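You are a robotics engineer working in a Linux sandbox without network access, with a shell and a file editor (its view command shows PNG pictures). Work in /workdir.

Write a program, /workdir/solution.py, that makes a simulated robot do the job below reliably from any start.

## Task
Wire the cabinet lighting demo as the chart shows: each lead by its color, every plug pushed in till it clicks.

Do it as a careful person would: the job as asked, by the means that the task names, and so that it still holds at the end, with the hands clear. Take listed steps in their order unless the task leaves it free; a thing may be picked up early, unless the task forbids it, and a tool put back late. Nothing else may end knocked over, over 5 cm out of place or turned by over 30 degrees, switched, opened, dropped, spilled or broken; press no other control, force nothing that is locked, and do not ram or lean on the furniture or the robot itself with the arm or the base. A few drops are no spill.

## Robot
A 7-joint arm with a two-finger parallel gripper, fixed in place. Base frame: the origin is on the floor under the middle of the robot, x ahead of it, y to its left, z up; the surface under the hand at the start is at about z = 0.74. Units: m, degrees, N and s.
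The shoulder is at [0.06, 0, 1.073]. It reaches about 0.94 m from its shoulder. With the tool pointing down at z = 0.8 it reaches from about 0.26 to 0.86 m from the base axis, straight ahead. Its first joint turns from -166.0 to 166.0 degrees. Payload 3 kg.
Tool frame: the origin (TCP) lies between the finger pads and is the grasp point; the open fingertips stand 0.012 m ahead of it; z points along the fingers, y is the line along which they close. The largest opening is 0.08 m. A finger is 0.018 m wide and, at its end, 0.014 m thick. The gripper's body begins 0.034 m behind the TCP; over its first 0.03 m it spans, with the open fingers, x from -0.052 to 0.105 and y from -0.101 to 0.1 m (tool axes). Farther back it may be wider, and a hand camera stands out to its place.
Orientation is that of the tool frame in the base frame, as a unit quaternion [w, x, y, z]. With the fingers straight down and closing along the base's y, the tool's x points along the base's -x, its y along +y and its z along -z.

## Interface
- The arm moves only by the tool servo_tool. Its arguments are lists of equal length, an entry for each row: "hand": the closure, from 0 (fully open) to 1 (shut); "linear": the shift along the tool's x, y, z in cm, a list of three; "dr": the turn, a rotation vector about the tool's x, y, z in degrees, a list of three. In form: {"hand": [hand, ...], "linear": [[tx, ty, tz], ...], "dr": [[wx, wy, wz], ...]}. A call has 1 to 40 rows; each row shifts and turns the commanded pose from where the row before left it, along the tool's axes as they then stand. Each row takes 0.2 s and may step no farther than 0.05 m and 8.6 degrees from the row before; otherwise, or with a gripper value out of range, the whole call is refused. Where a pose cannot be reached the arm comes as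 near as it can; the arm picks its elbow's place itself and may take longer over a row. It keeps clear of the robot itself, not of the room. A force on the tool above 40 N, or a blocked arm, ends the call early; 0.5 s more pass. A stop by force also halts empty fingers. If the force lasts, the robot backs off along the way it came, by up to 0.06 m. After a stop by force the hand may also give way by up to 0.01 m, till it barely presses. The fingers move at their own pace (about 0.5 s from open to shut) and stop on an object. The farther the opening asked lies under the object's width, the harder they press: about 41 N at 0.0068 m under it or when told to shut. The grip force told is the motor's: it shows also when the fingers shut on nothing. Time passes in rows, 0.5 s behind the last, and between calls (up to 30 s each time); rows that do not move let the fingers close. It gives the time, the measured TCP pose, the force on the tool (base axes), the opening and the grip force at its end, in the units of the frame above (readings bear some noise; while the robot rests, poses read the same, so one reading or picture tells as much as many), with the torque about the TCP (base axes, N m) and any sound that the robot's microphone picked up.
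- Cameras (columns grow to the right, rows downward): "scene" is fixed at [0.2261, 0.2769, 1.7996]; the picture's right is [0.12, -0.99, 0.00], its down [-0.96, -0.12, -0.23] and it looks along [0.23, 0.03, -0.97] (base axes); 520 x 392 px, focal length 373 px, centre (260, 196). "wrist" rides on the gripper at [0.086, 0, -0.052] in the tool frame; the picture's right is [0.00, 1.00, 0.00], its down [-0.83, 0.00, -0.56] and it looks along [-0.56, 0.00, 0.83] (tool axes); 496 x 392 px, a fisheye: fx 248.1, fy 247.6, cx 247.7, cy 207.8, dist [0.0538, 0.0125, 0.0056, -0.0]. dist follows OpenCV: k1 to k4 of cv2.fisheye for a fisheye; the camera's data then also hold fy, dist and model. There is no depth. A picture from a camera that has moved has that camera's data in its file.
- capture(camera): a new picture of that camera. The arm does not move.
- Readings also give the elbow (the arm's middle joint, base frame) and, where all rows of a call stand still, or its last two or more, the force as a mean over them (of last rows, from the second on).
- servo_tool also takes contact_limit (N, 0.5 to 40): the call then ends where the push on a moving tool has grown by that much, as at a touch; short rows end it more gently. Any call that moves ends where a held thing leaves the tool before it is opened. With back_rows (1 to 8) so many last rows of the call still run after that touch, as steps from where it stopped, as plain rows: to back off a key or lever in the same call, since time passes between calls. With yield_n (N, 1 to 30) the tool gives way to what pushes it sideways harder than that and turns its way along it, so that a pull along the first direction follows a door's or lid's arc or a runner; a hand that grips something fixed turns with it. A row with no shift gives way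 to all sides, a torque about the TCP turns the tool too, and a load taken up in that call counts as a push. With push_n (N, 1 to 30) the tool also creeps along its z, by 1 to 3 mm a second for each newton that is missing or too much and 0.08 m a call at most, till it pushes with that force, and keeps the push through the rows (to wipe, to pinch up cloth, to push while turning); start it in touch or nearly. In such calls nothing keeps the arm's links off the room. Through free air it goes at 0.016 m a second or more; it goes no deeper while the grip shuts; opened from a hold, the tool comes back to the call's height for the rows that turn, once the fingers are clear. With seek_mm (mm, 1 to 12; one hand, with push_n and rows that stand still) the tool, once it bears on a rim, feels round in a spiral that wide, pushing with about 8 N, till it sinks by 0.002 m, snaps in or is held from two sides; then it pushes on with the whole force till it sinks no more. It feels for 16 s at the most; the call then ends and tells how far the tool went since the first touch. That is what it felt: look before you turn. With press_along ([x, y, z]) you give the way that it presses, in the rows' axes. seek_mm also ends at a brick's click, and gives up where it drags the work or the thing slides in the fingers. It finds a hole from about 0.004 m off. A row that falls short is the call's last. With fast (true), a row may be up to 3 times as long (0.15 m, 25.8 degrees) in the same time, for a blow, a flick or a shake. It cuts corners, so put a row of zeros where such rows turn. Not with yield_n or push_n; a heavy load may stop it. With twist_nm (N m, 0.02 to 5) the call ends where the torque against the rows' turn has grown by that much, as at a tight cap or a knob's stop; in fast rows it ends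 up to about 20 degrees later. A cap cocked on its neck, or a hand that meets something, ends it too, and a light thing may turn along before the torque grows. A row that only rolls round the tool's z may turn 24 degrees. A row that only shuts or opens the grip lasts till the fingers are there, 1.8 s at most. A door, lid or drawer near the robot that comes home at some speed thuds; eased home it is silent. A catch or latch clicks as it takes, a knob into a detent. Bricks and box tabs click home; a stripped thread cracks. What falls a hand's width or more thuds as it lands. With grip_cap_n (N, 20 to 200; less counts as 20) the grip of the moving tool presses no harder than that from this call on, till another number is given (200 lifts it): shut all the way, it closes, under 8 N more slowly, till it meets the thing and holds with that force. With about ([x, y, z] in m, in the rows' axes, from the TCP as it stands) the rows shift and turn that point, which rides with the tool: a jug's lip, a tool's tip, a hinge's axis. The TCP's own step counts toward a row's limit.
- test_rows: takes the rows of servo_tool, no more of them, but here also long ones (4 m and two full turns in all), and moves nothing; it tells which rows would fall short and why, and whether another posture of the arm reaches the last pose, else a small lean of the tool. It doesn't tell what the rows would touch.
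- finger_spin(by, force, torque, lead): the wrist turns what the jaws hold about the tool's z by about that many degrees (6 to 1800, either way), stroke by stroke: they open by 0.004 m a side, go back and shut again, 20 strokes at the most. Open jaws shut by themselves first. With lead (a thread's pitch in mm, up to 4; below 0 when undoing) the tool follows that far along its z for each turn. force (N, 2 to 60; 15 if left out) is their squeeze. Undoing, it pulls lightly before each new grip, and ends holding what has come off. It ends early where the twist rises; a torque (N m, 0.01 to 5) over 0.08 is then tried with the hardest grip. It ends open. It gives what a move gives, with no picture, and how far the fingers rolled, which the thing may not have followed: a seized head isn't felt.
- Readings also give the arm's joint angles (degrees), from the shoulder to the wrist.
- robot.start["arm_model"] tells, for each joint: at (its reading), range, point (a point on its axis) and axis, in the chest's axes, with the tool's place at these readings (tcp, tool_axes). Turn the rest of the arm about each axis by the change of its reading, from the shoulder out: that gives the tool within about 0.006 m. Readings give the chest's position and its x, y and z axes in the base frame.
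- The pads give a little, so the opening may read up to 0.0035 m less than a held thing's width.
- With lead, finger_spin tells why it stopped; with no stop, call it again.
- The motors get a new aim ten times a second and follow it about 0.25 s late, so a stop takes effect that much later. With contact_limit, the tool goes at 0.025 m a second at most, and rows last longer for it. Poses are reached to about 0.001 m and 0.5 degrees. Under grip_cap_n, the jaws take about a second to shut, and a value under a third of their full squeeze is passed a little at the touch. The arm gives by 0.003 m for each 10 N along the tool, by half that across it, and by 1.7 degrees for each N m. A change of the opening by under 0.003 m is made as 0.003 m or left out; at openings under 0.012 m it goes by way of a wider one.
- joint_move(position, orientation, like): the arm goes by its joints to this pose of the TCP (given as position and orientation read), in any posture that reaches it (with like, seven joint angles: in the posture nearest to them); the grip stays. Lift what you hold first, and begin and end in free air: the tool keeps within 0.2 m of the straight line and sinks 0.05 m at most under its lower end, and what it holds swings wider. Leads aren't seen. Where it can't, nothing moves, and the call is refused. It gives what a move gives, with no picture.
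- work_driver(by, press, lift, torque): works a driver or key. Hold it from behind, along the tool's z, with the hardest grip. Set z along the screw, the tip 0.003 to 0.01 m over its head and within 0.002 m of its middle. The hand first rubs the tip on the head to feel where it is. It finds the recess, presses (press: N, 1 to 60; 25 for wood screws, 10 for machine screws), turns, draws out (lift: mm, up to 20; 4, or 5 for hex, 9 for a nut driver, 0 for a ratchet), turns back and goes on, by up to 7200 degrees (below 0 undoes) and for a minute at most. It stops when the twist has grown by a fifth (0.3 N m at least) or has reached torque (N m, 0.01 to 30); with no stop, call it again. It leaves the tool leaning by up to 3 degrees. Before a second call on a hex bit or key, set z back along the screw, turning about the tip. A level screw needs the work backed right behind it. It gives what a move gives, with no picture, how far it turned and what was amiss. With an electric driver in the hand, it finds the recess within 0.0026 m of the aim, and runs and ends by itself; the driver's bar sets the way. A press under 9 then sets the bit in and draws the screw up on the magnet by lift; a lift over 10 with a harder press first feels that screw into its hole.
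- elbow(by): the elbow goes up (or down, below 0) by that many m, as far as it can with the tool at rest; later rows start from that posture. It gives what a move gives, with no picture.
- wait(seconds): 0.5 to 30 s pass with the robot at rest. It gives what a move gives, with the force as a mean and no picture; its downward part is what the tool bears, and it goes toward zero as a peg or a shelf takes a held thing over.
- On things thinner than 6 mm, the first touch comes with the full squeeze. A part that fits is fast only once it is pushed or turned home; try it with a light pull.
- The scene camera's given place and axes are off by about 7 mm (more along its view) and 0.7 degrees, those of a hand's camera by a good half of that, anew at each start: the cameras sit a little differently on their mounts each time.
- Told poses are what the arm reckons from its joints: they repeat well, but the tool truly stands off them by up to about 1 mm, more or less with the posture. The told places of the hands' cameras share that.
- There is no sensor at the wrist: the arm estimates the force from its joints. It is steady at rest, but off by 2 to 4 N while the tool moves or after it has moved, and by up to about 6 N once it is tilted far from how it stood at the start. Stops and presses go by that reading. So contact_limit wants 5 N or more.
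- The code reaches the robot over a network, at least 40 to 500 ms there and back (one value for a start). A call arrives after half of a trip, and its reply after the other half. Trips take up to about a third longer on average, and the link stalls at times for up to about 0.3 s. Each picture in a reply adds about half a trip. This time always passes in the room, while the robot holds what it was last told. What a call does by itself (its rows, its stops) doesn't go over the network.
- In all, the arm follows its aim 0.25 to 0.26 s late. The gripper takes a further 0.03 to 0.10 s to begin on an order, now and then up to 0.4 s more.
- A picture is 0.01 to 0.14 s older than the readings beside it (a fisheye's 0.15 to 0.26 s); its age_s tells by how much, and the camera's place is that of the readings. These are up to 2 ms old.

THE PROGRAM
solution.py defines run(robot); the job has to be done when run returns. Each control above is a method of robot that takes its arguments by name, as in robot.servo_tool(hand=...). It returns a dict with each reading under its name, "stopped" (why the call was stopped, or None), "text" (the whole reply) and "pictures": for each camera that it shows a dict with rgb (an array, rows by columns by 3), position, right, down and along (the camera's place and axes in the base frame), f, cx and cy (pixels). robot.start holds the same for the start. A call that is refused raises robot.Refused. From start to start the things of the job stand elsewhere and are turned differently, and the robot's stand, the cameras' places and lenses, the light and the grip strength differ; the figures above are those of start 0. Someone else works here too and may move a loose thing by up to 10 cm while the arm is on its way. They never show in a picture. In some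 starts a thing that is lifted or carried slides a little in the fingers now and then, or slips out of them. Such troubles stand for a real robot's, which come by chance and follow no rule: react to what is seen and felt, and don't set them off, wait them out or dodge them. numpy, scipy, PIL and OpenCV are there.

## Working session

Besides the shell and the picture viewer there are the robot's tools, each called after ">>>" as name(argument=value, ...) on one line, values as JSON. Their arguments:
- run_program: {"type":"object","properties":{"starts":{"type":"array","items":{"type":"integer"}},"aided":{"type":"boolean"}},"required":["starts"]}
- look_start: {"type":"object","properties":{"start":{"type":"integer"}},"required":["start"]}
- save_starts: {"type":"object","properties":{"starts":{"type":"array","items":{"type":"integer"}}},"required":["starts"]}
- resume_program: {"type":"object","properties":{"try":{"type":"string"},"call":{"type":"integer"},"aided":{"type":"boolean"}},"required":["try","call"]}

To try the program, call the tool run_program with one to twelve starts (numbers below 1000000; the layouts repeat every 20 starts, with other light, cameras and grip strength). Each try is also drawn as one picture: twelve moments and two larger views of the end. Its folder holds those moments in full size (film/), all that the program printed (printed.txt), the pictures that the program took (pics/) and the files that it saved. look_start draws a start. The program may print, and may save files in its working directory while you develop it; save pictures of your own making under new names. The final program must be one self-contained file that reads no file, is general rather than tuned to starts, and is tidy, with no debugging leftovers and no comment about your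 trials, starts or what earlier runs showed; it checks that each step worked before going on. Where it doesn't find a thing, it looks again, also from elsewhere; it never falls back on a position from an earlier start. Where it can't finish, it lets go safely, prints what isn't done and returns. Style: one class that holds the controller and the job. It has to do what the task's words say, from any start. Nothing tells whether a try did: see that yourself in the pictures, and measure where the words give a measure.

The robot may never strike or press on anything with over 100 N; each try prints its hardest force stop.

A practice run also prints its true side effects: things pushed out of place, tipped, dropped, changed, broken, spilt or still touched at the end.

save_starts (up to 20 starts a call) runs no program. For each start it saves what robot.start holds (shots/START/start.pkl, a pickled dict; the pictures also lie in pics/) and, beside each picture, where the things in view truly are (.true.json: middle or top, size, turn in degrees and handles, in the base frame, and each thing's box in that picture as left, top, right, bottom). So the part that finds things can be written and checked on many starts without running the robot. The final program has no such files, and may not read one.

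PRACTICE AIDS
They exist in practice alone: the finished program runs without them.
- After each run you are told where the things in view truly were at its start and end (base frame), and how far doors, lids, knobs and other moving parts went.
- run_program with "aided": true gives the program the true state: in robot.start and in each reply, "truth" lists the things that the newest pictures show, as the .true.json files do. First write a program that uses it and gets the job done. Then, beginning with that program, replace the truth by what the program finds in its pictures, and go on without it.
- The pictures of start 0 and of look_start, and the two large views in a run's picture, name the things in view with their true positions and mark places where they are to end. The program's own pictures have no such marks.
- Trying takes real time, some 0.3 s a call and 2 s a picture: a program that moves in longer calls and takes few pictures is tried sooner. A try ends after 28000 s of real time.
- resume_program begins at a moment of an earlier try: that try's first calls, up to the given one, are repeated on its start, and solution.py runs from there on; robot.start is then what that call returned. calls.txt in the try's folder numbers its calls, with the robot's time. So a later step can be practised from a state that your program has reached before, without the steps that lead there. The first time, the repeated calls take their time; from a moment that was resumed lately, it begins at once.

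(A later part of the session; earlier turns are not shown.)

View /workdir/dev/scenes3.png

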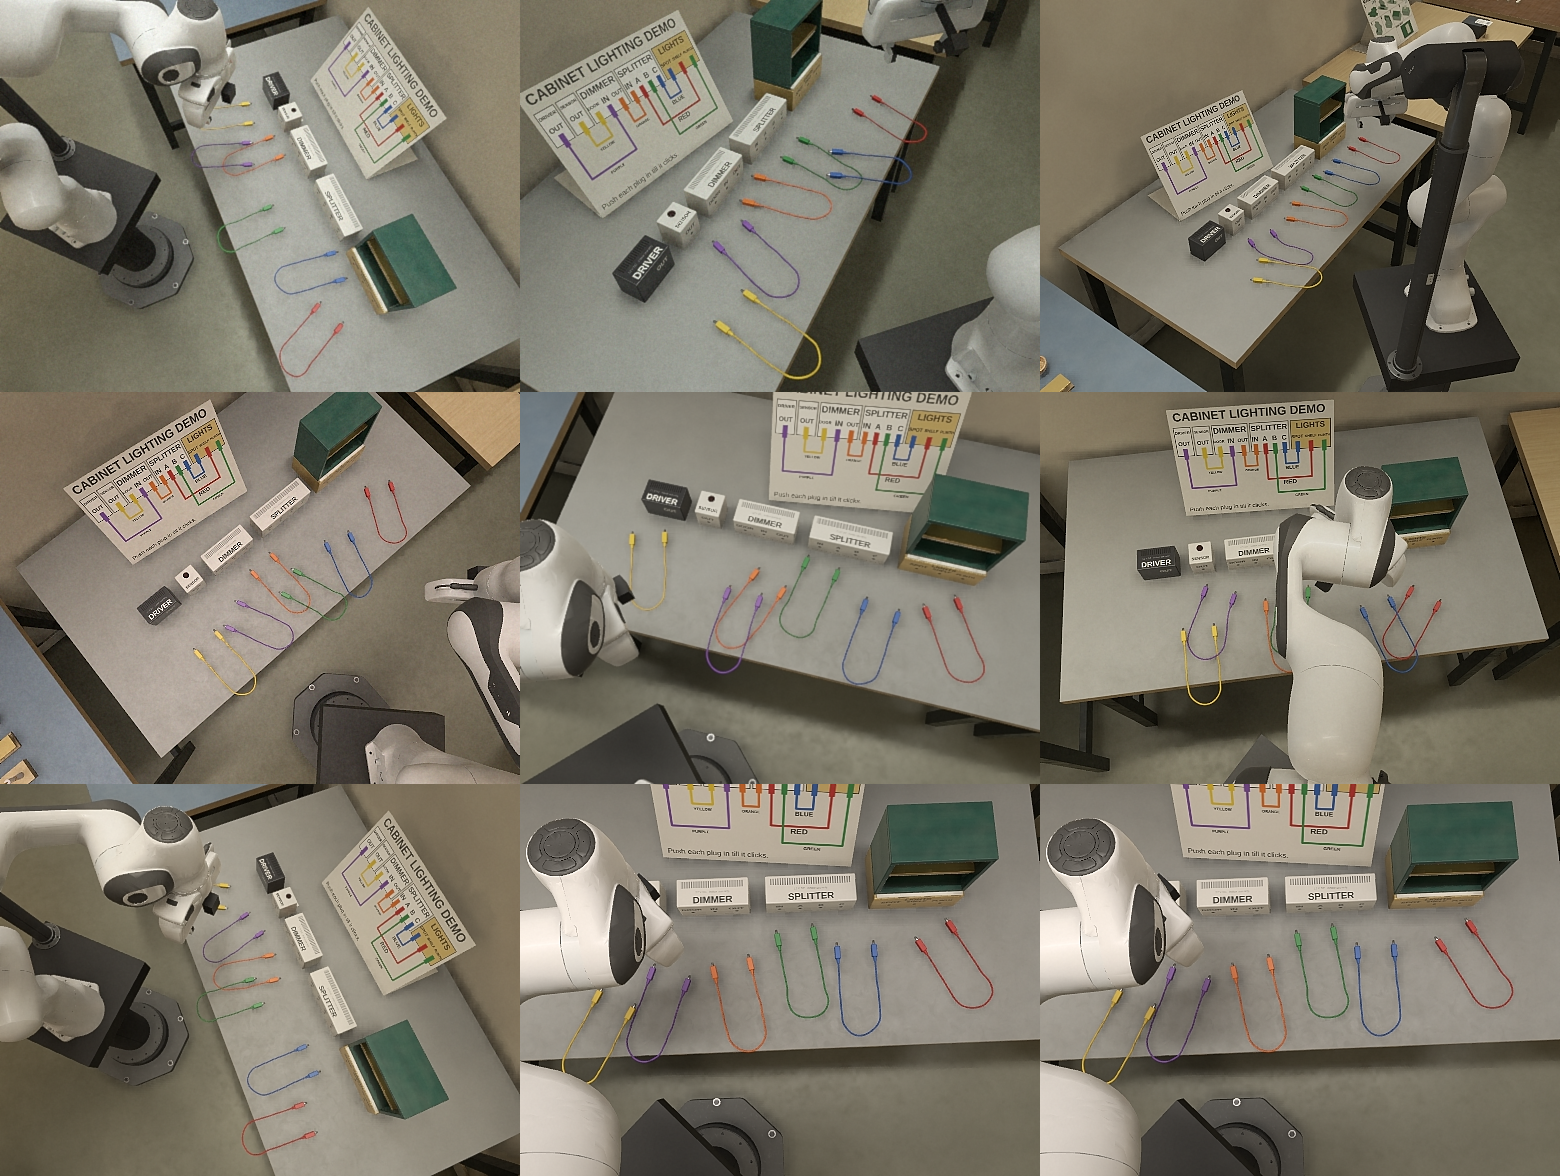

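```bash
cd /workdir; cat > dev/lib.py <<'E'
import numpy as np, cv2, json, pickle, glob, os
from scipy.spatial.transform import Rotation as Rot
class Cam:
    def __init__(s,d):
        s.d=d
        s.p=np.array(d['position'],float); R=np.array([d['right'],d['down'],d['along']],float).T
        u,_,vt=np.linalg.svd(R); s.R=u@vt
        s.f=np.array([d['f'],d.get('fy',d['f'])]); s.c=np.array([d['cx'],d['cy']]); s.k=np.array(d['dist']) if 'dist' in d else None
        s.rgb=d.get('rgb')
    def proj(s,P):
        q=(np.asarray(P,float)-s.p)@s.R
        if s.k is None: return q[...,:2]/q[...,2:]*s.f+s.c
        r=np.linalg.norm(q[...,:2],axis=-1); t=np.arctan2(r,q[...,2]); t2=t*t
        td=t*(1+t2*(s.k[0]+t2*(s.k[1]+t2*(s.k[2]+t2*s.k[3]))))
        return q[...,:2]*(td/np.maximum(r,1e-12))[...,None]*s.f+s.c
    def ray(s,uv):
        m=(np.asarray(uv,float)-s.c)/s.f
        if s.k is None: q=np.concatenate([m,np.ones_like(m[...,:1])],-1)
        else:
            td=np.linalg.norm(m,axis=-1); t=td.copy()
            for _ in range(12):
                t2=t*t; t=td/(1+t2*(s.k[0]+t2*(s.k[1]+t2*(s.k[2]+t2*s.k[3]))))
            q=np.concatenate([m*(np.sin(t)/np.maximum(td,1e-12))[...,None],np.cos(t)[...,None]],-1)
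        q=q/np.linalg.norm(q,axis=-1,keepdims=True)
        return q@s.R.T
    def onz(s,uv,z):
        r=s.ray(uv); return s.p+r*((z-s.p[2])/r[...,2])[...,None]
def load(png):
    d=json.load(open(png[:-4]+'.json')); d['rgb']=cv2.imread(png)[...,::-1].copy(); return Cam(d)
def start(s): return pickle.load(open(f'/workdir/shots/{s}/start.pkl','rb'))
def save(n,rgb): cv2.imwrite('/workdir/dev/'+n,np.ascontiguousarray(rgb[...,::-1]))
def up(im,k): return cv2.resize(im,None,fx=k,fy=k,interpolation=cv2.INTER_CUBIC)
def grid(ims,n):
    ims=list(ims); h=max(i.shape[0] for i in ims); w=max(i.shape[1] for i in ims)
    ims=[np.pad(i,((0,h-i.shape[0]),(0,w-i.shape[1]),(0,0))) for i in ims]
    while len(ims)%n: ims.append(np.zeros_like(ims[0]))
    return np.vstack([np.hstack(ims[i:i+n]) for i in range(0,len(ims),n)])
def warp(c,O,ax,ay,nx,ny,res):
    i,j=np.meshgrid(np.arange(nx),np.arange(ny))
    P=np.asarray(O)+i[...,None]*res*np.asarray(ax)+j[...,None]*res*np.asarray(ay)
    uv=c.proj(P).astype(np.float32)
    return cv2.remap(c.rgb,uv[...,0],uv[...,1],cv2.INTER_CUBIC)
E
cd dev; python3 -c "
from lib import *
c=Cam(start(0)['pictures']['scene'])
for n,uv in dict(drvL=(437,712),drvR=(516,657),spL=(778,447),spR=(923,342),cabL=(948,320),cabR=(1080,232),tab1=(430,1132),tab2=(20,520),tab3=(1085,598)).items():
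    print(n,c.onz(np.array(uv)/3,0.74).round(3))
ims=[]
for s,(x,y) in {1:(210,20),3:(30,0),7:(70,0),11:(130,40)}.items():
    ims.append(up(start(s)['pictures']['scene']['rgb'][y:y+140,x:x+140],5))
save('t.png',grid(ims,2))
"
```

```text
drvL [0.321 0.616 0.74 ]
drvR [0.382 0.551 0.74 ]
spL [0.625 0.327 0.74 ]
spR [0.756 0.193 0.74 ]
cabL [0.784 0.169 0.74 ]
cabR [0.902 0.04  0.74 ]
tab1 [-0.04   0.552  0.74 ]
tab2 [0.459 1.061 0.74 ]
tab3 [0.506 0.012 0.74 ]
```

View /workdir/dev/t.png

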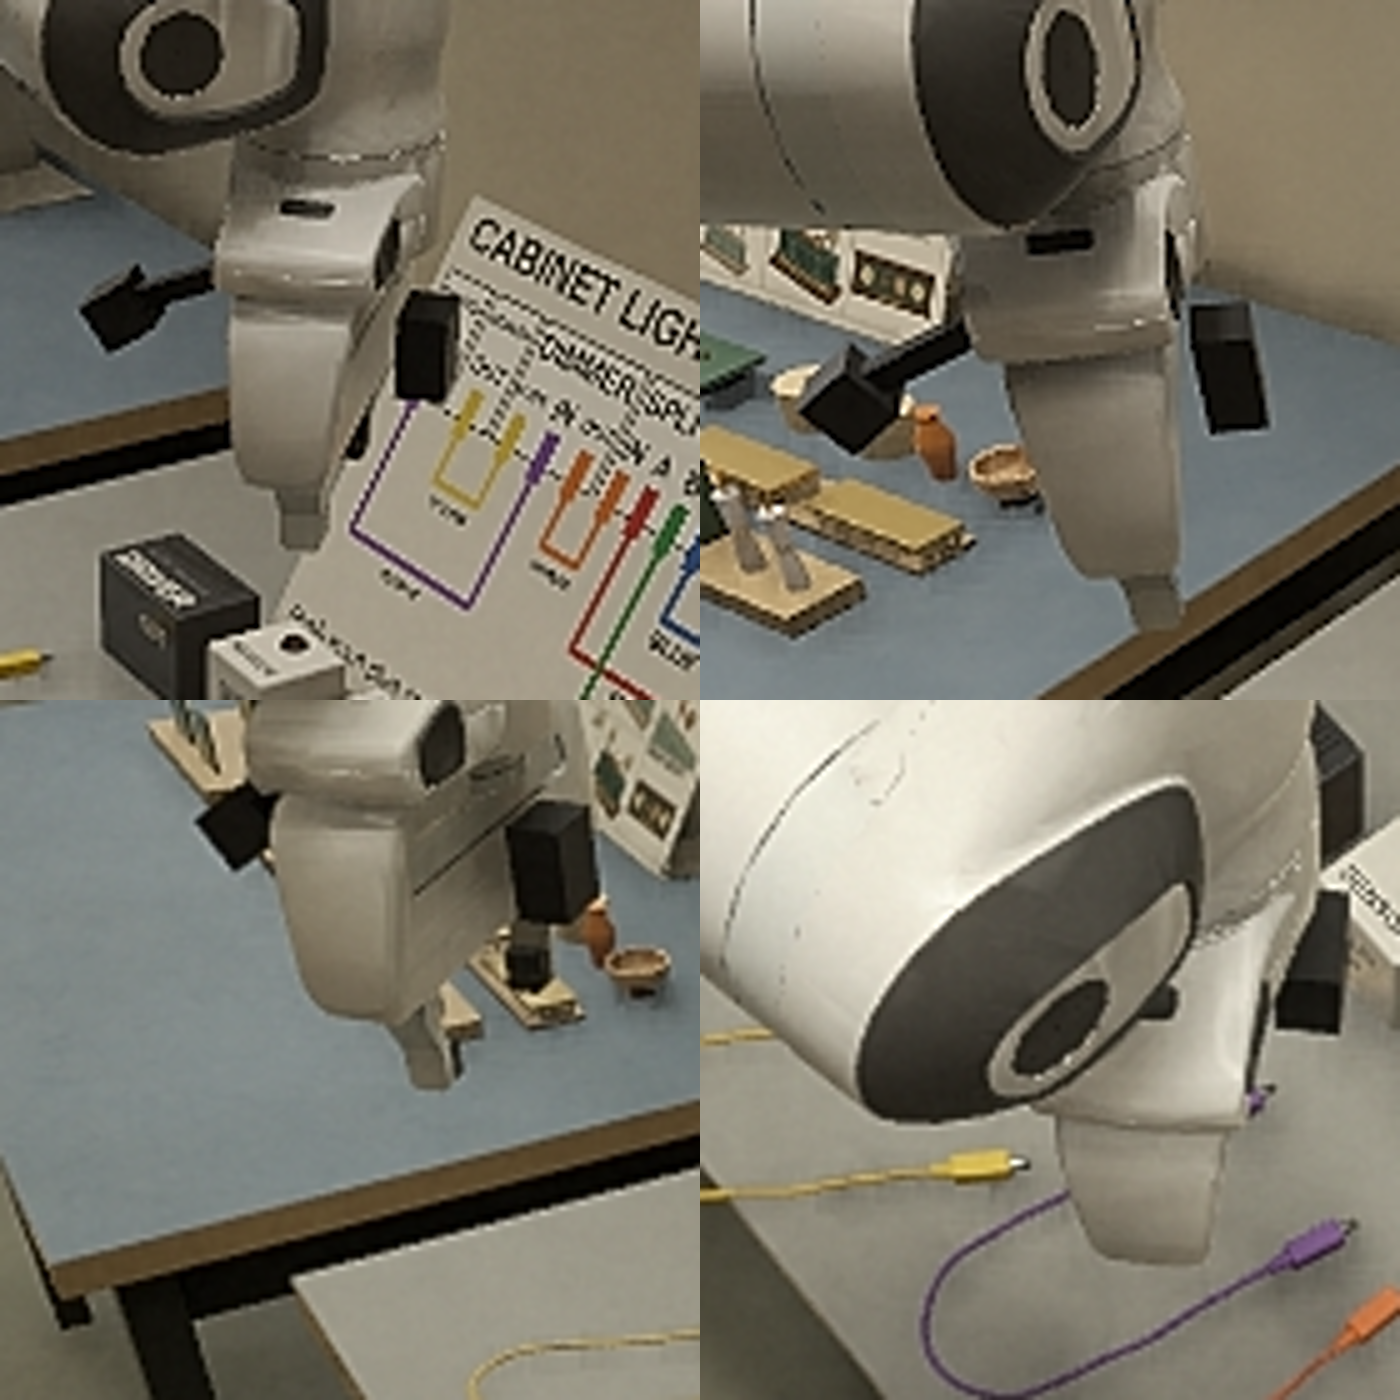

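```bash
cd /workdir; cat > dev/base.py <<'E'
import numpy as np, cv2
from scipy.spatial.transform import Rotation as Rot
def rot(q): return Rot.from_quat([q[1],q[2],q[3],q[0]]).as_matrix()
def orient(yaw,tilt):
    y,t=np.radians(yaw),np.radians(tilt)
    f=np.array([np.cos(y),np.sin(y),0]); up=np.array([0,0,1.])
    z=np.sin(t)*f-np.cos(t)*up; x=-np.cos(t)*f-np.sin(t)*up
    return np.array([x,np.cross(z,x),z]).T
class B:
    def __init__(s,r):
        s.r=r; s.take(r.start); s.hand=1-s.last['grip_width']/0.08
    def take(s,d):
        s.last=d; s.p=np.array(d['position']); s.R=rot(d['orientation']); return d
    def rows(s,way,step=0.04,turn=8):
        p,R=s.p,s.R; L=[];D=[]
        for p1,R1 in way:
            rv=Rot.from_matrix(R.T@R1).as_rotvec()
            n=int(max(1,np.ceil(np.linalg.norm(p1-p)/step),np.ceil(np.degrees(np.linalg.norm(rv))/turn)))
            for i in range(n):
                Ri=R@Rot.from_rotvec(rv*i/n).as_matrix()
                L.append(list(map(float,Ri.T@(p1-p)/n*100))); D.append(list(map(float,np.degrees(rv)/n)))
            p,R=p1,R1
        return L,D
    def go(s,p,R=None,hand=None,step=0.04,still=1,**k):
        if hand is not None: s.hand=hand
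        p=np.array(p,float); R=s.R if R is None else R
        L,D=s.rows([(p,R)],step)
        L+=[[0,0,0]]*still; D+=[[0,0,0]]*still
        d=s.take(s.r.servo_tool(hand=[float(np.clip(s.hand,0,1))]*len(L),linear=L,dr=D,**k))
        print('go',p.round(4),'err mm',((s.p-p)*1e3).round(1),'deg',np.degrees(Rot.from_matrix(R.T@s.R).as_rotvec()).round(2),'F',d['force'],'w',d['grip_width'],d['finger_force'],d['stopped'],list(d.get('pictures',{})),'t',d['clock'])
        return d
E
cat dev/base.py > solution.py; cat >> solution.py <<'E'
def run(robot):
    b=B(robot)
    O=np.array([0.321,0.616,0.74]); a=np.radians(45.3); n=np.array([np.cos(a),np.sin(a),0]); u=np.array([n[1],-n[0],0]); z=np.array([0,0,1.])
    for s in [0.05,0.15,0.27,0.45,0.58,0.74]:
        d=b.go(O+s*u-0.07*n+0.06*z,orient(45.3,10),still=3)
        if s==0.05: print(d['text'])
        c=robot.capture(camera='wrist')
        if s==0.05: print(c['text'],c.keys())
    for s in [0.74,0.58,0.45,0.27,0.15,0.05]:
        d=b.go(O+s*u-0.12*n+0.15*z,orient(45.3,0),still=3)
        c=robot.capture(camera='wrist')
    b.go([0.26,0.55,0.78],orient(16,0),still=3)
    robot.capture(camera='wrist')
    b.go([0.26,0.55,0.78],orient(106,0),still=3)
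    robot.capture(camera='wrist')
    b.go([0.3,0.45,1.2],orient(90,0),still=3)
    b.go([0.3,0.45,1.4],orient(90,80),still=3)
    robot.capture(camera='scene')
    b.go([0.3,0.45,1.4],orient(90,80)@Rot.from_euler('z',90,degrees=True).as_matrix(),still=3)
    robot.capture(camera='scene')
E
```

```text
(no output)
```

>>> run_program(starts=[0])

```text
start 0: the program ran to its end; ended at 45 s after 33 calls; force stops 0; side effects: none; picture: runs/002_start0/film.png
truly, at the start (base frame, m): purple lead middle [0.275, 0.32, 0.743]; purple plug middle [0.36, 0.399, 0.746], turned -67.0 degrees; purple plug middle [0.391, 0.326, 0.746], turned -67.0 degrees; yellow lead middle [0.167, 0.48, 0.743]; yellow plug middle [0.26, 0.55, 0.746], turned -74.0 degrees; yellow plug middle [0.283, 0.473, 0.746], turned -74.0 degrees; orange lead middle [0.433, 0.244, 0.743]; orange plug middle [0.489, 0.346, 0.746], turned -49.0 degrees; orange plug middle [0.541, 0.286, 0.746], turned -49.0 degrees; red lead middle [0.728, -0.13, 0.743]; red plug middle [0.748, -0.015, 0.746], turned -30.0 degrees; red plug middle [0.817, -0.055, 0.746], turned -30.0 degrees; green lead middle [0.531, 0.141, 0.743]; green plug middle [0.558, 0.255, 0.746], turned -33.0 degrees; green plug middle [0.625, 0.211, 0.746], turned -33.0 degrees; blue lead middle [0.533, 0.052, 0.744]
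truly, at the end (base frame, m): purple lead middle [0.275, 0.32, 0.743]; yellow lead middle [0.167, 0.48, 0.743]; yellow plug middle [0.26, 0.55, 0.746], turned -74.0 degrees; yellow plug middle [0.283, 0.473, 0.746], turned -74.0 degrees; red lead middle [0.728, -0.13, 0.743]; red plug middle [0.748, -0.015, 0.746], turned -30.0 degrees; red plug middle [0.817, -0.055, 0.746], turned -30.0 degrees; green plug middle [0.558, 0.255, 0.746], turned -33.0 degrees; green plug middle [0.625, 0.211, 0.746], turned -33.0 degrees; blue plug middle [0.632, 0.114, 0.746], turned -38.0 degrees
.5311 0.8   ] err mm [-0.3 -0.1  0.4] deg [ 0.04  0.07 -0.06] F [0.6, 0.2, -0.3] w 0.08 0.0 None [] t 4.2
clock: 4.2
position: [0.307, 0.531, 0.8004]
orientation: [0.08, -0.384, 0.919, 0.033]
force: [0.6, 0.2, -0.3]
mean force: [0.76, 0.57, -0.62]
ft_torque: [-0.17, -0.01, 0.05]
grip_width: 0.08
finger_force: 0.0
joint angles: [45.8, 32.0, 16.8, 123.2, -35.3, 19.7, 46.9]
elbow: [0.206, 0.1849, 1.299]
joints allow a turn about the tool's z of: [140.0, -270.0]
chest position: [-0.0001, -0.0001, 1.0729]
chest axes: [[1.0, 0.0, 0.0], [0.0, 1.0, 0.0], [0.0, 0.0, 1.0]]
taken dict_keys(['stopped', 'text', 'taken', 'pictures'])
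go [0.3784 0.4607 0.8   ] err mm [ 0.4 -0.1  0. ] deg [ 0.04  0.07 -0.06] F [1.0, 0.1, 0.4] w 0.08 0.1 None [] t 6.2
go [0.4637 0.3763 0.8   ] err mm [-0.4 -0.2 -0.7] deg [ 0.04  0.07 -0.06] F [0.5, -1.2, -1.8] w 0.08 0.0 None [] t 8.1
go [0.5916 0.2497 0.8   ] err mm [-0.7 -0.4 -0.1] deg [ 0.04  0.07 -0.06] F [0.7, -2.1, -1.9] w 0.08 0.1 None [] t 10.6
go [0.684  0.1583 0.8   ] err mm [-0.2 -0.7 -0.8] deg [-0.27 -0.06  0.12] F [-0.4, -0.2, -0.3] w 0.08 0.0 None [] t 12.8
go [0.7978 0.0457 0.8   ] err mm [-0.2 -0.3  1. ] deg [ 0.18 -0.25  0.04] F [0.5, -0.7, -0.3] w 0.08 0.0 None [] t 14.9
go [0.7626 0.0102 0.89  ] err mm [0.  1.  0.4] deg [-0.11 -0.04  0.27] F [-0.1, -0.3, 0.0] w 0.08 0.0 None [] t 16.8
go [0.6489 0.1227 0.89  ] err mm [-0.2 -1.4 -0.9] deg [ 0.19 -0.17 -0.24] F [2.2, -0.6, -1.5] w 0.08 0.1 None [] t 19.0
go [0.5565 0.2142 0.89  ] err mm [0.  0.5 0.4] deg [ 0.02  0.26 -0.09] F [1.8, -1.8, -0.5] w 0.08 0.1 None [] t 21.1
go [0.4285 0.3408 0.89  ] err mm [ 0.3 -0.6  0.1] deg [ 0.02  0.26 -0.09] F [1.0, 0.5, -1.1] w 0.08 0.2 None [] t 23.5
go [0.3432 0.4252 0.89  ] err mm [0.4 1.1 0.3] deg [-0.32 -0.13  0.27] F [0.5, -1.7, -0.1] w 0.08 0.1 None [] t 25.6
go [0.2721 0.4955 0.89  ] err mm [-0.2 -0.3 -0.7] deg [ 0.19 -0.17  0.12] F [0.9, -0.6, -2.3] w 0.08 0.0 None [] t 27.6
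go [0.26 0.55 0.78] err mm [-0.1 -0.5  0.5] deg [ 0.24 -0.08 -0.1 ] F [1.8, -0.1, -1.4] w 0.08 0.0 None [] t 29.8
go [0.26 0.55 0.78] err mm [-0.3  0.   0.6] deg [ 0.16  0.02 -0.1 ] F [0.6, 0.1, -0.4] w 0.08 0.1 None [] t 33.5
go [0.3  0.45 1.2 ] err mm [ 2.4 -1.1 -1.1] deg [-0.08  0.08 -0.16] F [1.8, 0.2, -0.1] w 0.08 0.0 None [] t 37.2
go [0.3  0.45 1.4 ] err mm [ 0.9 -0.4 -0.2] deg [ 0.26 -0.31  0.31] F [-1.0, 0.9, -0.7] w 0.08 0.0 None [] t 40.6
go [0.3  0.45 1.4 ] err mm [0.2 0.  0.3] deg [ 0.3   0.32 -0.03] F [-1.3, 2.8, -0.6] w 0.08 0.2 None [] t 44.3
```

```bash
cd /workdir; ls runs/002_start0 runs/002_start0/pics | head -60; head -5 runs/002_start0/calls.txt | cut -c1-300; cd dev; python3 -c "
from lib import *
fs=sorted(glob.glob('../runs/002_start0/pics/*wrist.png'))
print(fs)
cs=[load(f) for f in fs]
save('t.png',grid([up(c.rgb,1.3) for c in cs[-14:-8]],3))
save('t2.png',grid([up(c.rgb,1.0) for c in cs[-8:]],3))
"
```

```text
runs/002_start0:
calls.txt
film
film.png
pics
printed.txt
solution.py

runs/002_start0/pics:
000_scene.json
000_scene.png
000_wrist.json
000_wrist.png
002_wrist.json
002_wrist.png
005_wrist.json
005_wrist.png
007_wrist.json
007_wrist.png
009_wrist.json
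009_wrist.png
012_wrist.json
012_wrist.png
014_wrist.json
014_wrist.png
016_wrist.json
016_wrist.png
019_wrist.json
019_wrist.png
021_wrist.json
021_wrist.png
023_wrist.json
023_wrist.png
026_wrist.json
026_wrist.png
028_wrist.json
028_wrist.png
030_wrist.json
030_wrist.png
033_wrist.json
033_wrist.png
037_scene.json
037_scene.png
039_scene.json
039_scene.png
1 4.2 s servo_tool
2 4.3 s capture
3 6.2 s servo_tool
4 6.2 s capture
5 8.1 s servo_tool
['../runs/002_start0/pics/000_wrist.png', '../runs/002_start0/pics/002_wrist.png', '../runs/002_start0/pics/005_wrist.png', '../runs/002_start0/pics/007_wrist.png', '../runs/002_start0/pics/009_wrist.png', '../runs/002_start0/pics/012_wrist.png', '../runs/002_start0/pics/014_wrist.png', '../runs/002_start0/pics/016_wrist.png', '../runs/002_start0/pics/019_wrist.png', '../runs/002_start0/pics/021_wrist.png', '../runs/002_start0/pics/023_wrist.png', '../runs/002_start0/pics/026_wrist.png', '../runs/002_start0/pics/028_wrist.png', '../runs/002_start0/pics/030_wrist.png', '../runs/002_start0/pics/033_wrist.png']
```

View /workdir/dev/t.png

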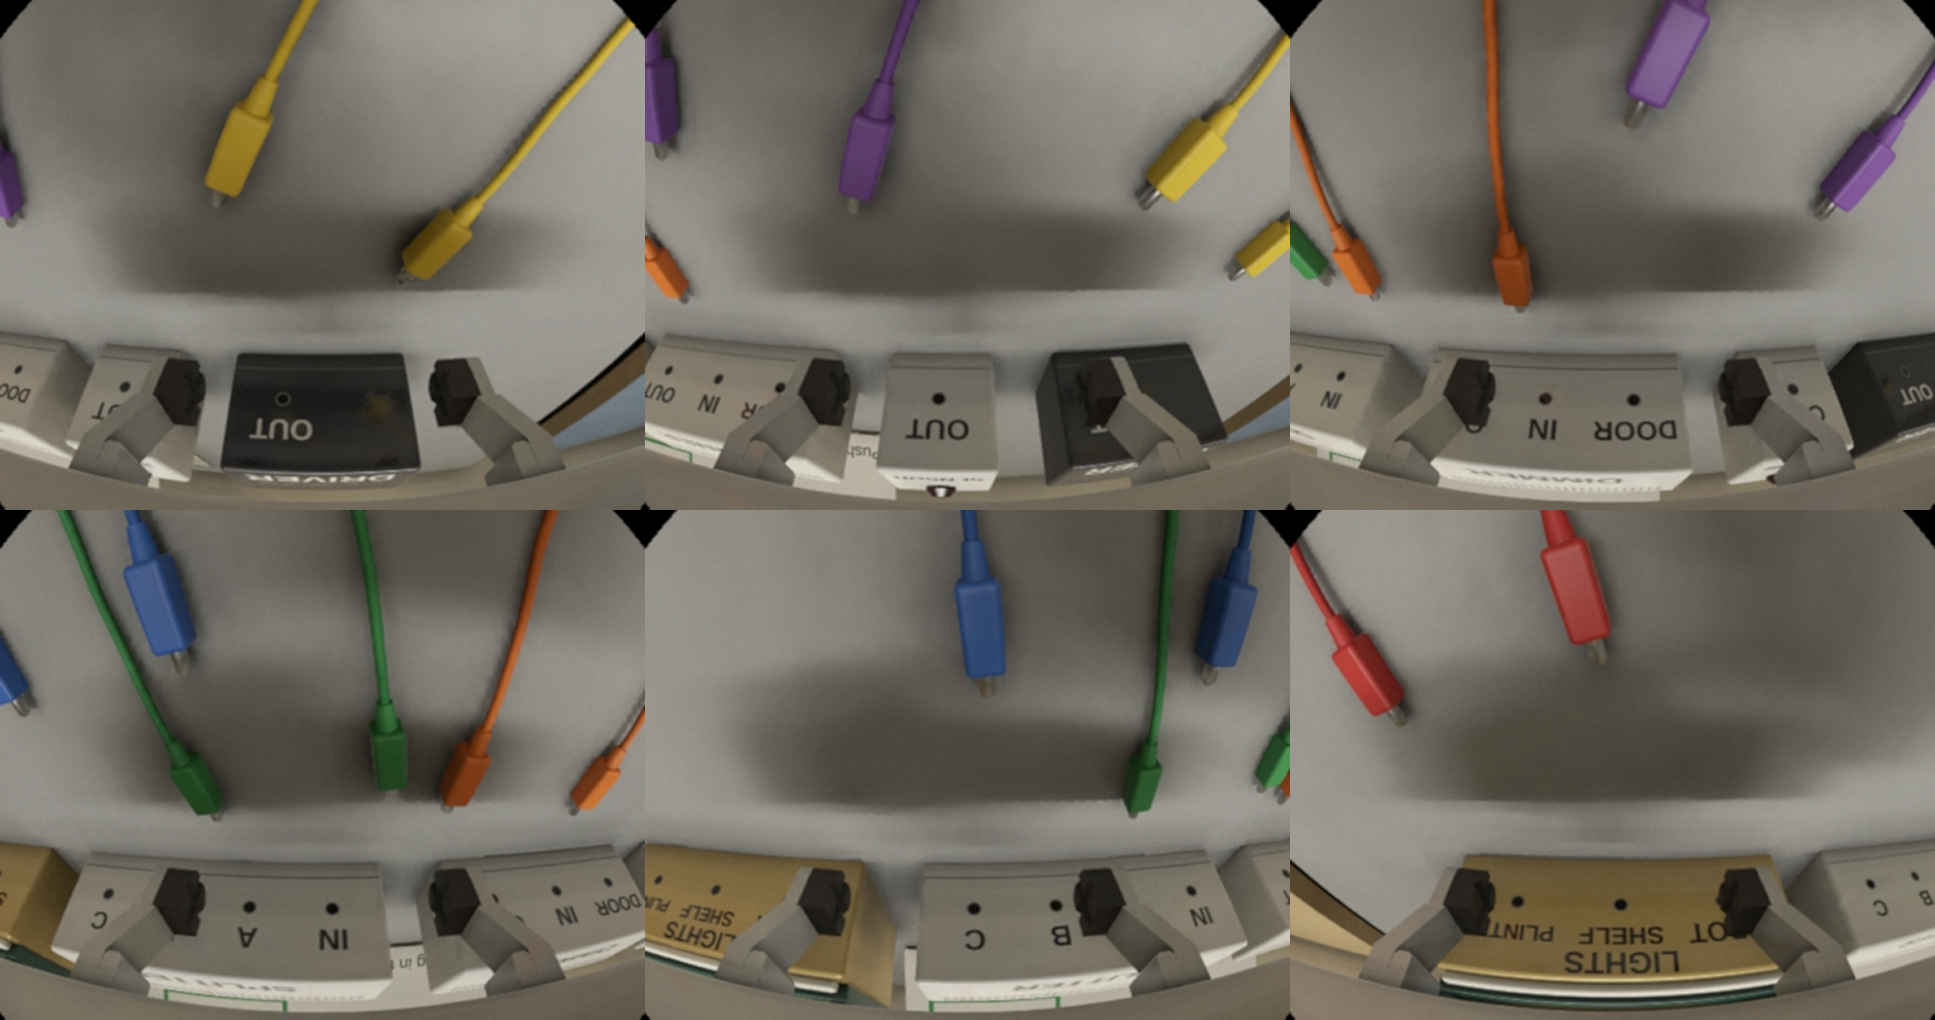

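View /workdir/dev/t2.png

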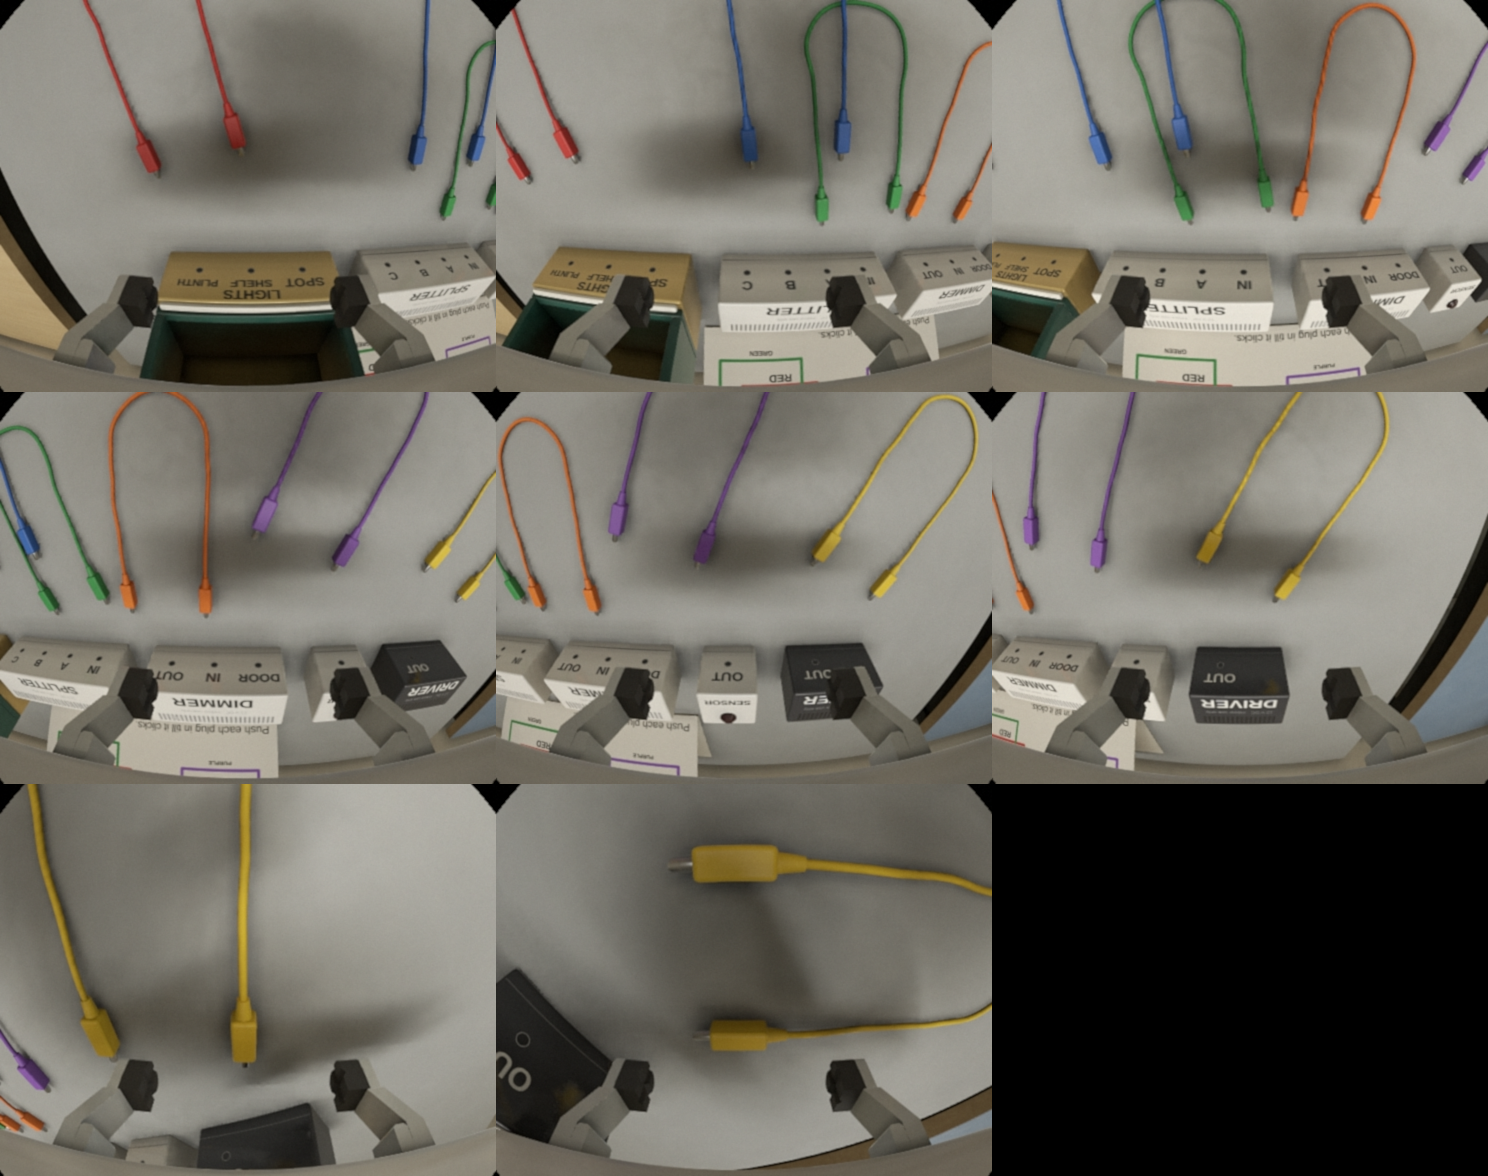

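```bash
cd /workdir/dev; cat > m1.py <<'E'
from lib import *
fs=sorted(glob.glob('../runs/002_start0/pics/*wrist.png'))
cs=[load(f) for f in fs]
O=np.array([0.321,0.616,0.74]); a=np.radians(45.3); n=np.array([np.cos(a),np.sin(a),0]); u=np.array([n[1],-n[0],0]); z=np.array([0,0,1.])
ims=[]
for i in [1,2,3,4,5,6,7,8,9,10,11,12]:
    im=warp(cs[i],O-0.03*u+0.08*z,u,-z,1760,180,0.0005)
    ims.append(im)
save('t.png',grid(ims[:6],1))
sc=[load(f) for f in sorted(glob.glob('../runs/002_start0/pics/*scene.png'))[1:]]
save('t2.png',grid([up(c.rgb,1.5) for c in sc],2))
E
python3 m1.py
```

```text
(no output)
```

View /workdir/dev/t.png

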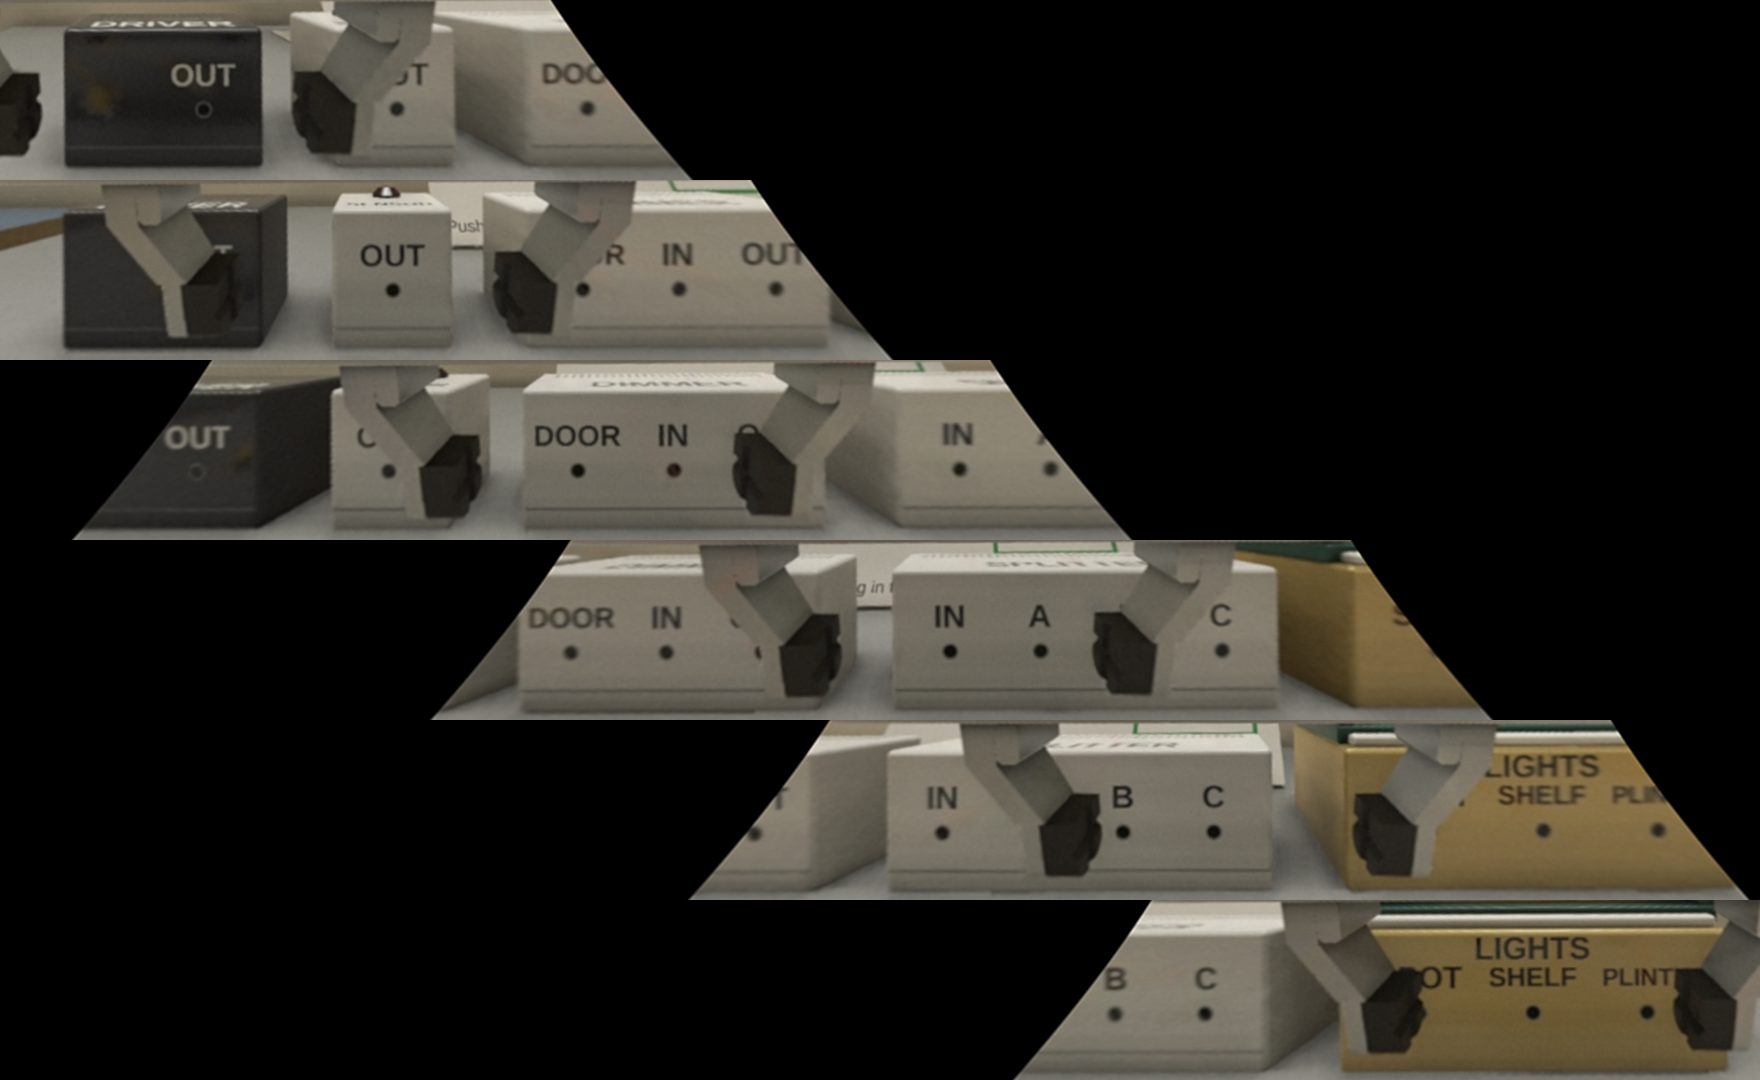

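View /workdir/dev/t2.png

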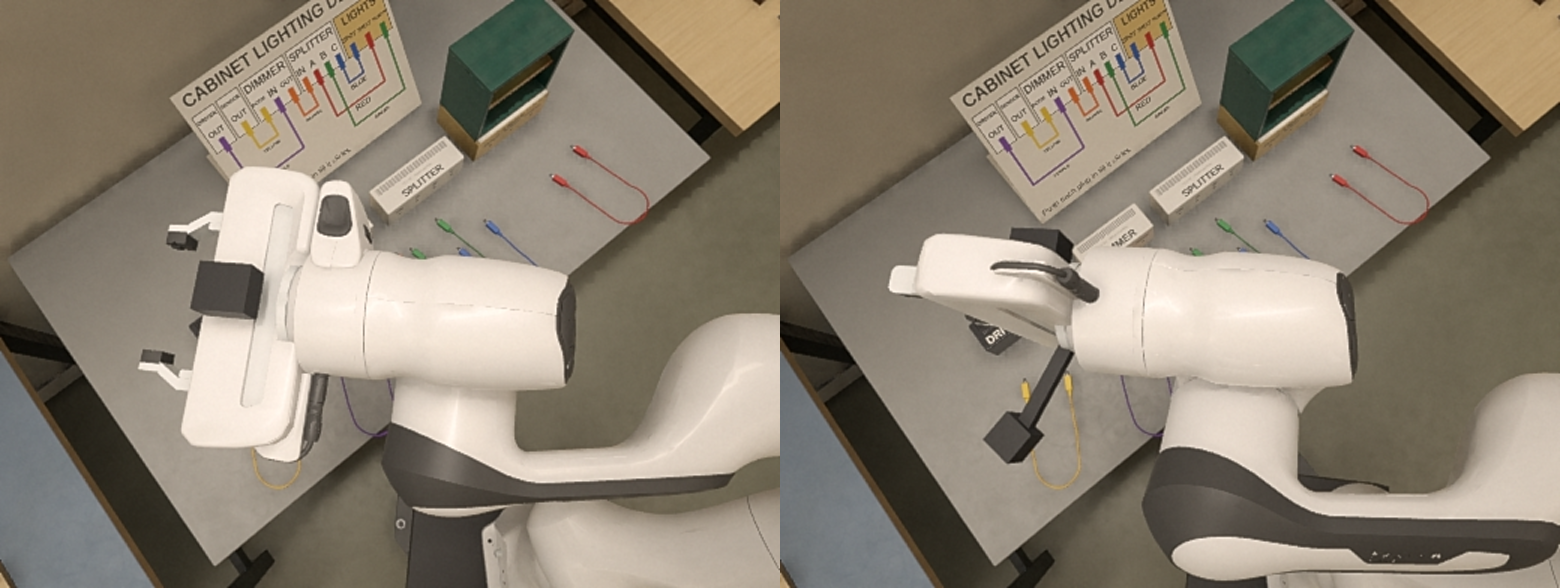

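```bash
cd /workdir/dev; cat > m2.py <<'E'
from lib import *
from scipy.optimize import least_squares
from base import orient
fs=sorted(glob.glob('../runs/002_start0/pics/*wrist.png'))
cs=[load(f) for f in fs]
O=np.array([0.321,0.616,0.74]); a=np.radians(45.3); n=np.array([np.cos(a),np.sin(a),0]); u=np.array([n[1],-n[0],0]); z=np.array([0,0,1.])
S=np.array([200,392,578,674,770,950,1040,1127,1215,1420,1533,1647])*0.0005-0.03
obs=[]
for i in range(0,13):
    c=cs[i]
    for j,s in enumerate(S):
        P=O+s*u+0.026*z
        uv=c.proj(P)
        if not(10<uv[0]<486 and 10<uv[1]<380): continue
        im=warp(c,P-0.012*u+0.012*z,u,-z,97,97,0.00025).astype(np.float32).mean(2)
        g=np.log(im+8)
        r=cv2.GaussianBlur(g,(0,0),6)-cv2.GaussianBlur(g,(0,0),12)
        if j==0: continue
        rr=r[20:-20,20:-20]; y,x=np.unravel_index(rr.argmin(),rr.shape); x+=20;y+=20
        yy,xx=np.mgrid[:97,:97]; d=np.hypot(xx-x,yy-y)
        ring=im[(d>19)&(d<22)]
        if ring.std()/ring.mean()>0.08 or im[y,x]>0.7*ring.mean(): continue
        w=np.clip(ring.mean()*0.9-im,0,None)*(d<20)
        x,y=(w*xx).sum()/w.sum(),(w*yy).sum()/w.sum()
        obs.append((i,j,c.proj(P+(x-48)*0.00025*u-(y-48)*0.00025*z)))
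print(len(obs),sorted(set(o[1] for o in obs)))
def cam(i,x):
    c=Cam(cs[i].d); c.p=c.p+c.R@x[:3]; c.R=c.R@Rot.from_rotvec(x[3:6]).as_matrix(); c.f=c.f*(1+x[6]); return c
def res(x):
    P=x[7:].reshape(-1,3); r=[cam(i,x).proj(O+P[j,0]*u+P[j,1]*n+P[j,2]*z)-uv for i,j,uv in obs]
    return np.r_[np.concatenate(r),x[:3]/0.004*0.3,x[3:6]/0.007*0.3,x[6]/0.003*0.3,(P[0]-[S[0],0,0.026])]
x0=np.r_[np.zeros(7),np.c_[S,S*0,S*0+0.026].ravel()]
r=least_squares(res,x0,x_scale=1e-3)
print(r.x[:3]*1e3,np.degrees(r.x[3:6]),r.x[6],np.sqrt((r.fun**2).mean()),np.abs(r.fun).max())
print((r.x[7:].reshape(-1,3)*1e3).round(1))
pickle.dump(r.x,open('x0.pkl','wb'))
sc=[load(f) for f in sorted(glob.glob('../runs/002_start0/pics/*scene.png'))[1:]]
R0=orient(90,80); R1=R0@Rot.from_euler('z',90,degrees=True).as_matrix(); p=np.array([0.3,0.45,1.4])
a=warp(sc[0],p+R0@[-0.052,-0.13,0.04],-R0[:,2],R0[:,1],600,520,0.0005)
a2=warp(sc[0],p+R0@[0.0,-0.13,0.04],-R0[:,2],R0[:,1],600,520,0.0005)
b=warp(sc[1],p+R1@[-0.13,0,0.04],-R1[:,2],R1[:,0],600,520,0.0005)
for im in (a,a2,b):
    for k in range(0,600,40): im[:,k]=(255,0,0) if k==80 else (0,255,255)
    for k in range(20,520,40): im[k]=(255,0,0) if k==260 else (0,255,255)
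save('t.png',grid([a,a2,b],3))
E
python3 m2.py
```

```text
64 [1, 2, 3, 4, 5, 6, 7, 8, 9, 10, 11]
[ 0.1249024   0.70622428 -4.14426373] [-0.36373266  0.31925927  0.20325871] -0.0015510190604357244 0.2052394497065356 1.1093839032640744
[[ 70.   -0.   26. ]
 [165.3  -5.1  31.1]
 [258.2  -5.6  31.1]
 [305.2  -5.8  31.1]
 [351.7  -6.5  31.2]
 [444.2  -6.7  31.2]
 [488.3  -6.8  31.2]
 [532.2  -7.1  31.2]
 [576.2  -7.1  31.1]
 [680.4  -7.7  31.1]
 [735.6  -7.5  30.9]
 [790.7  -7.8  30.9]]
```

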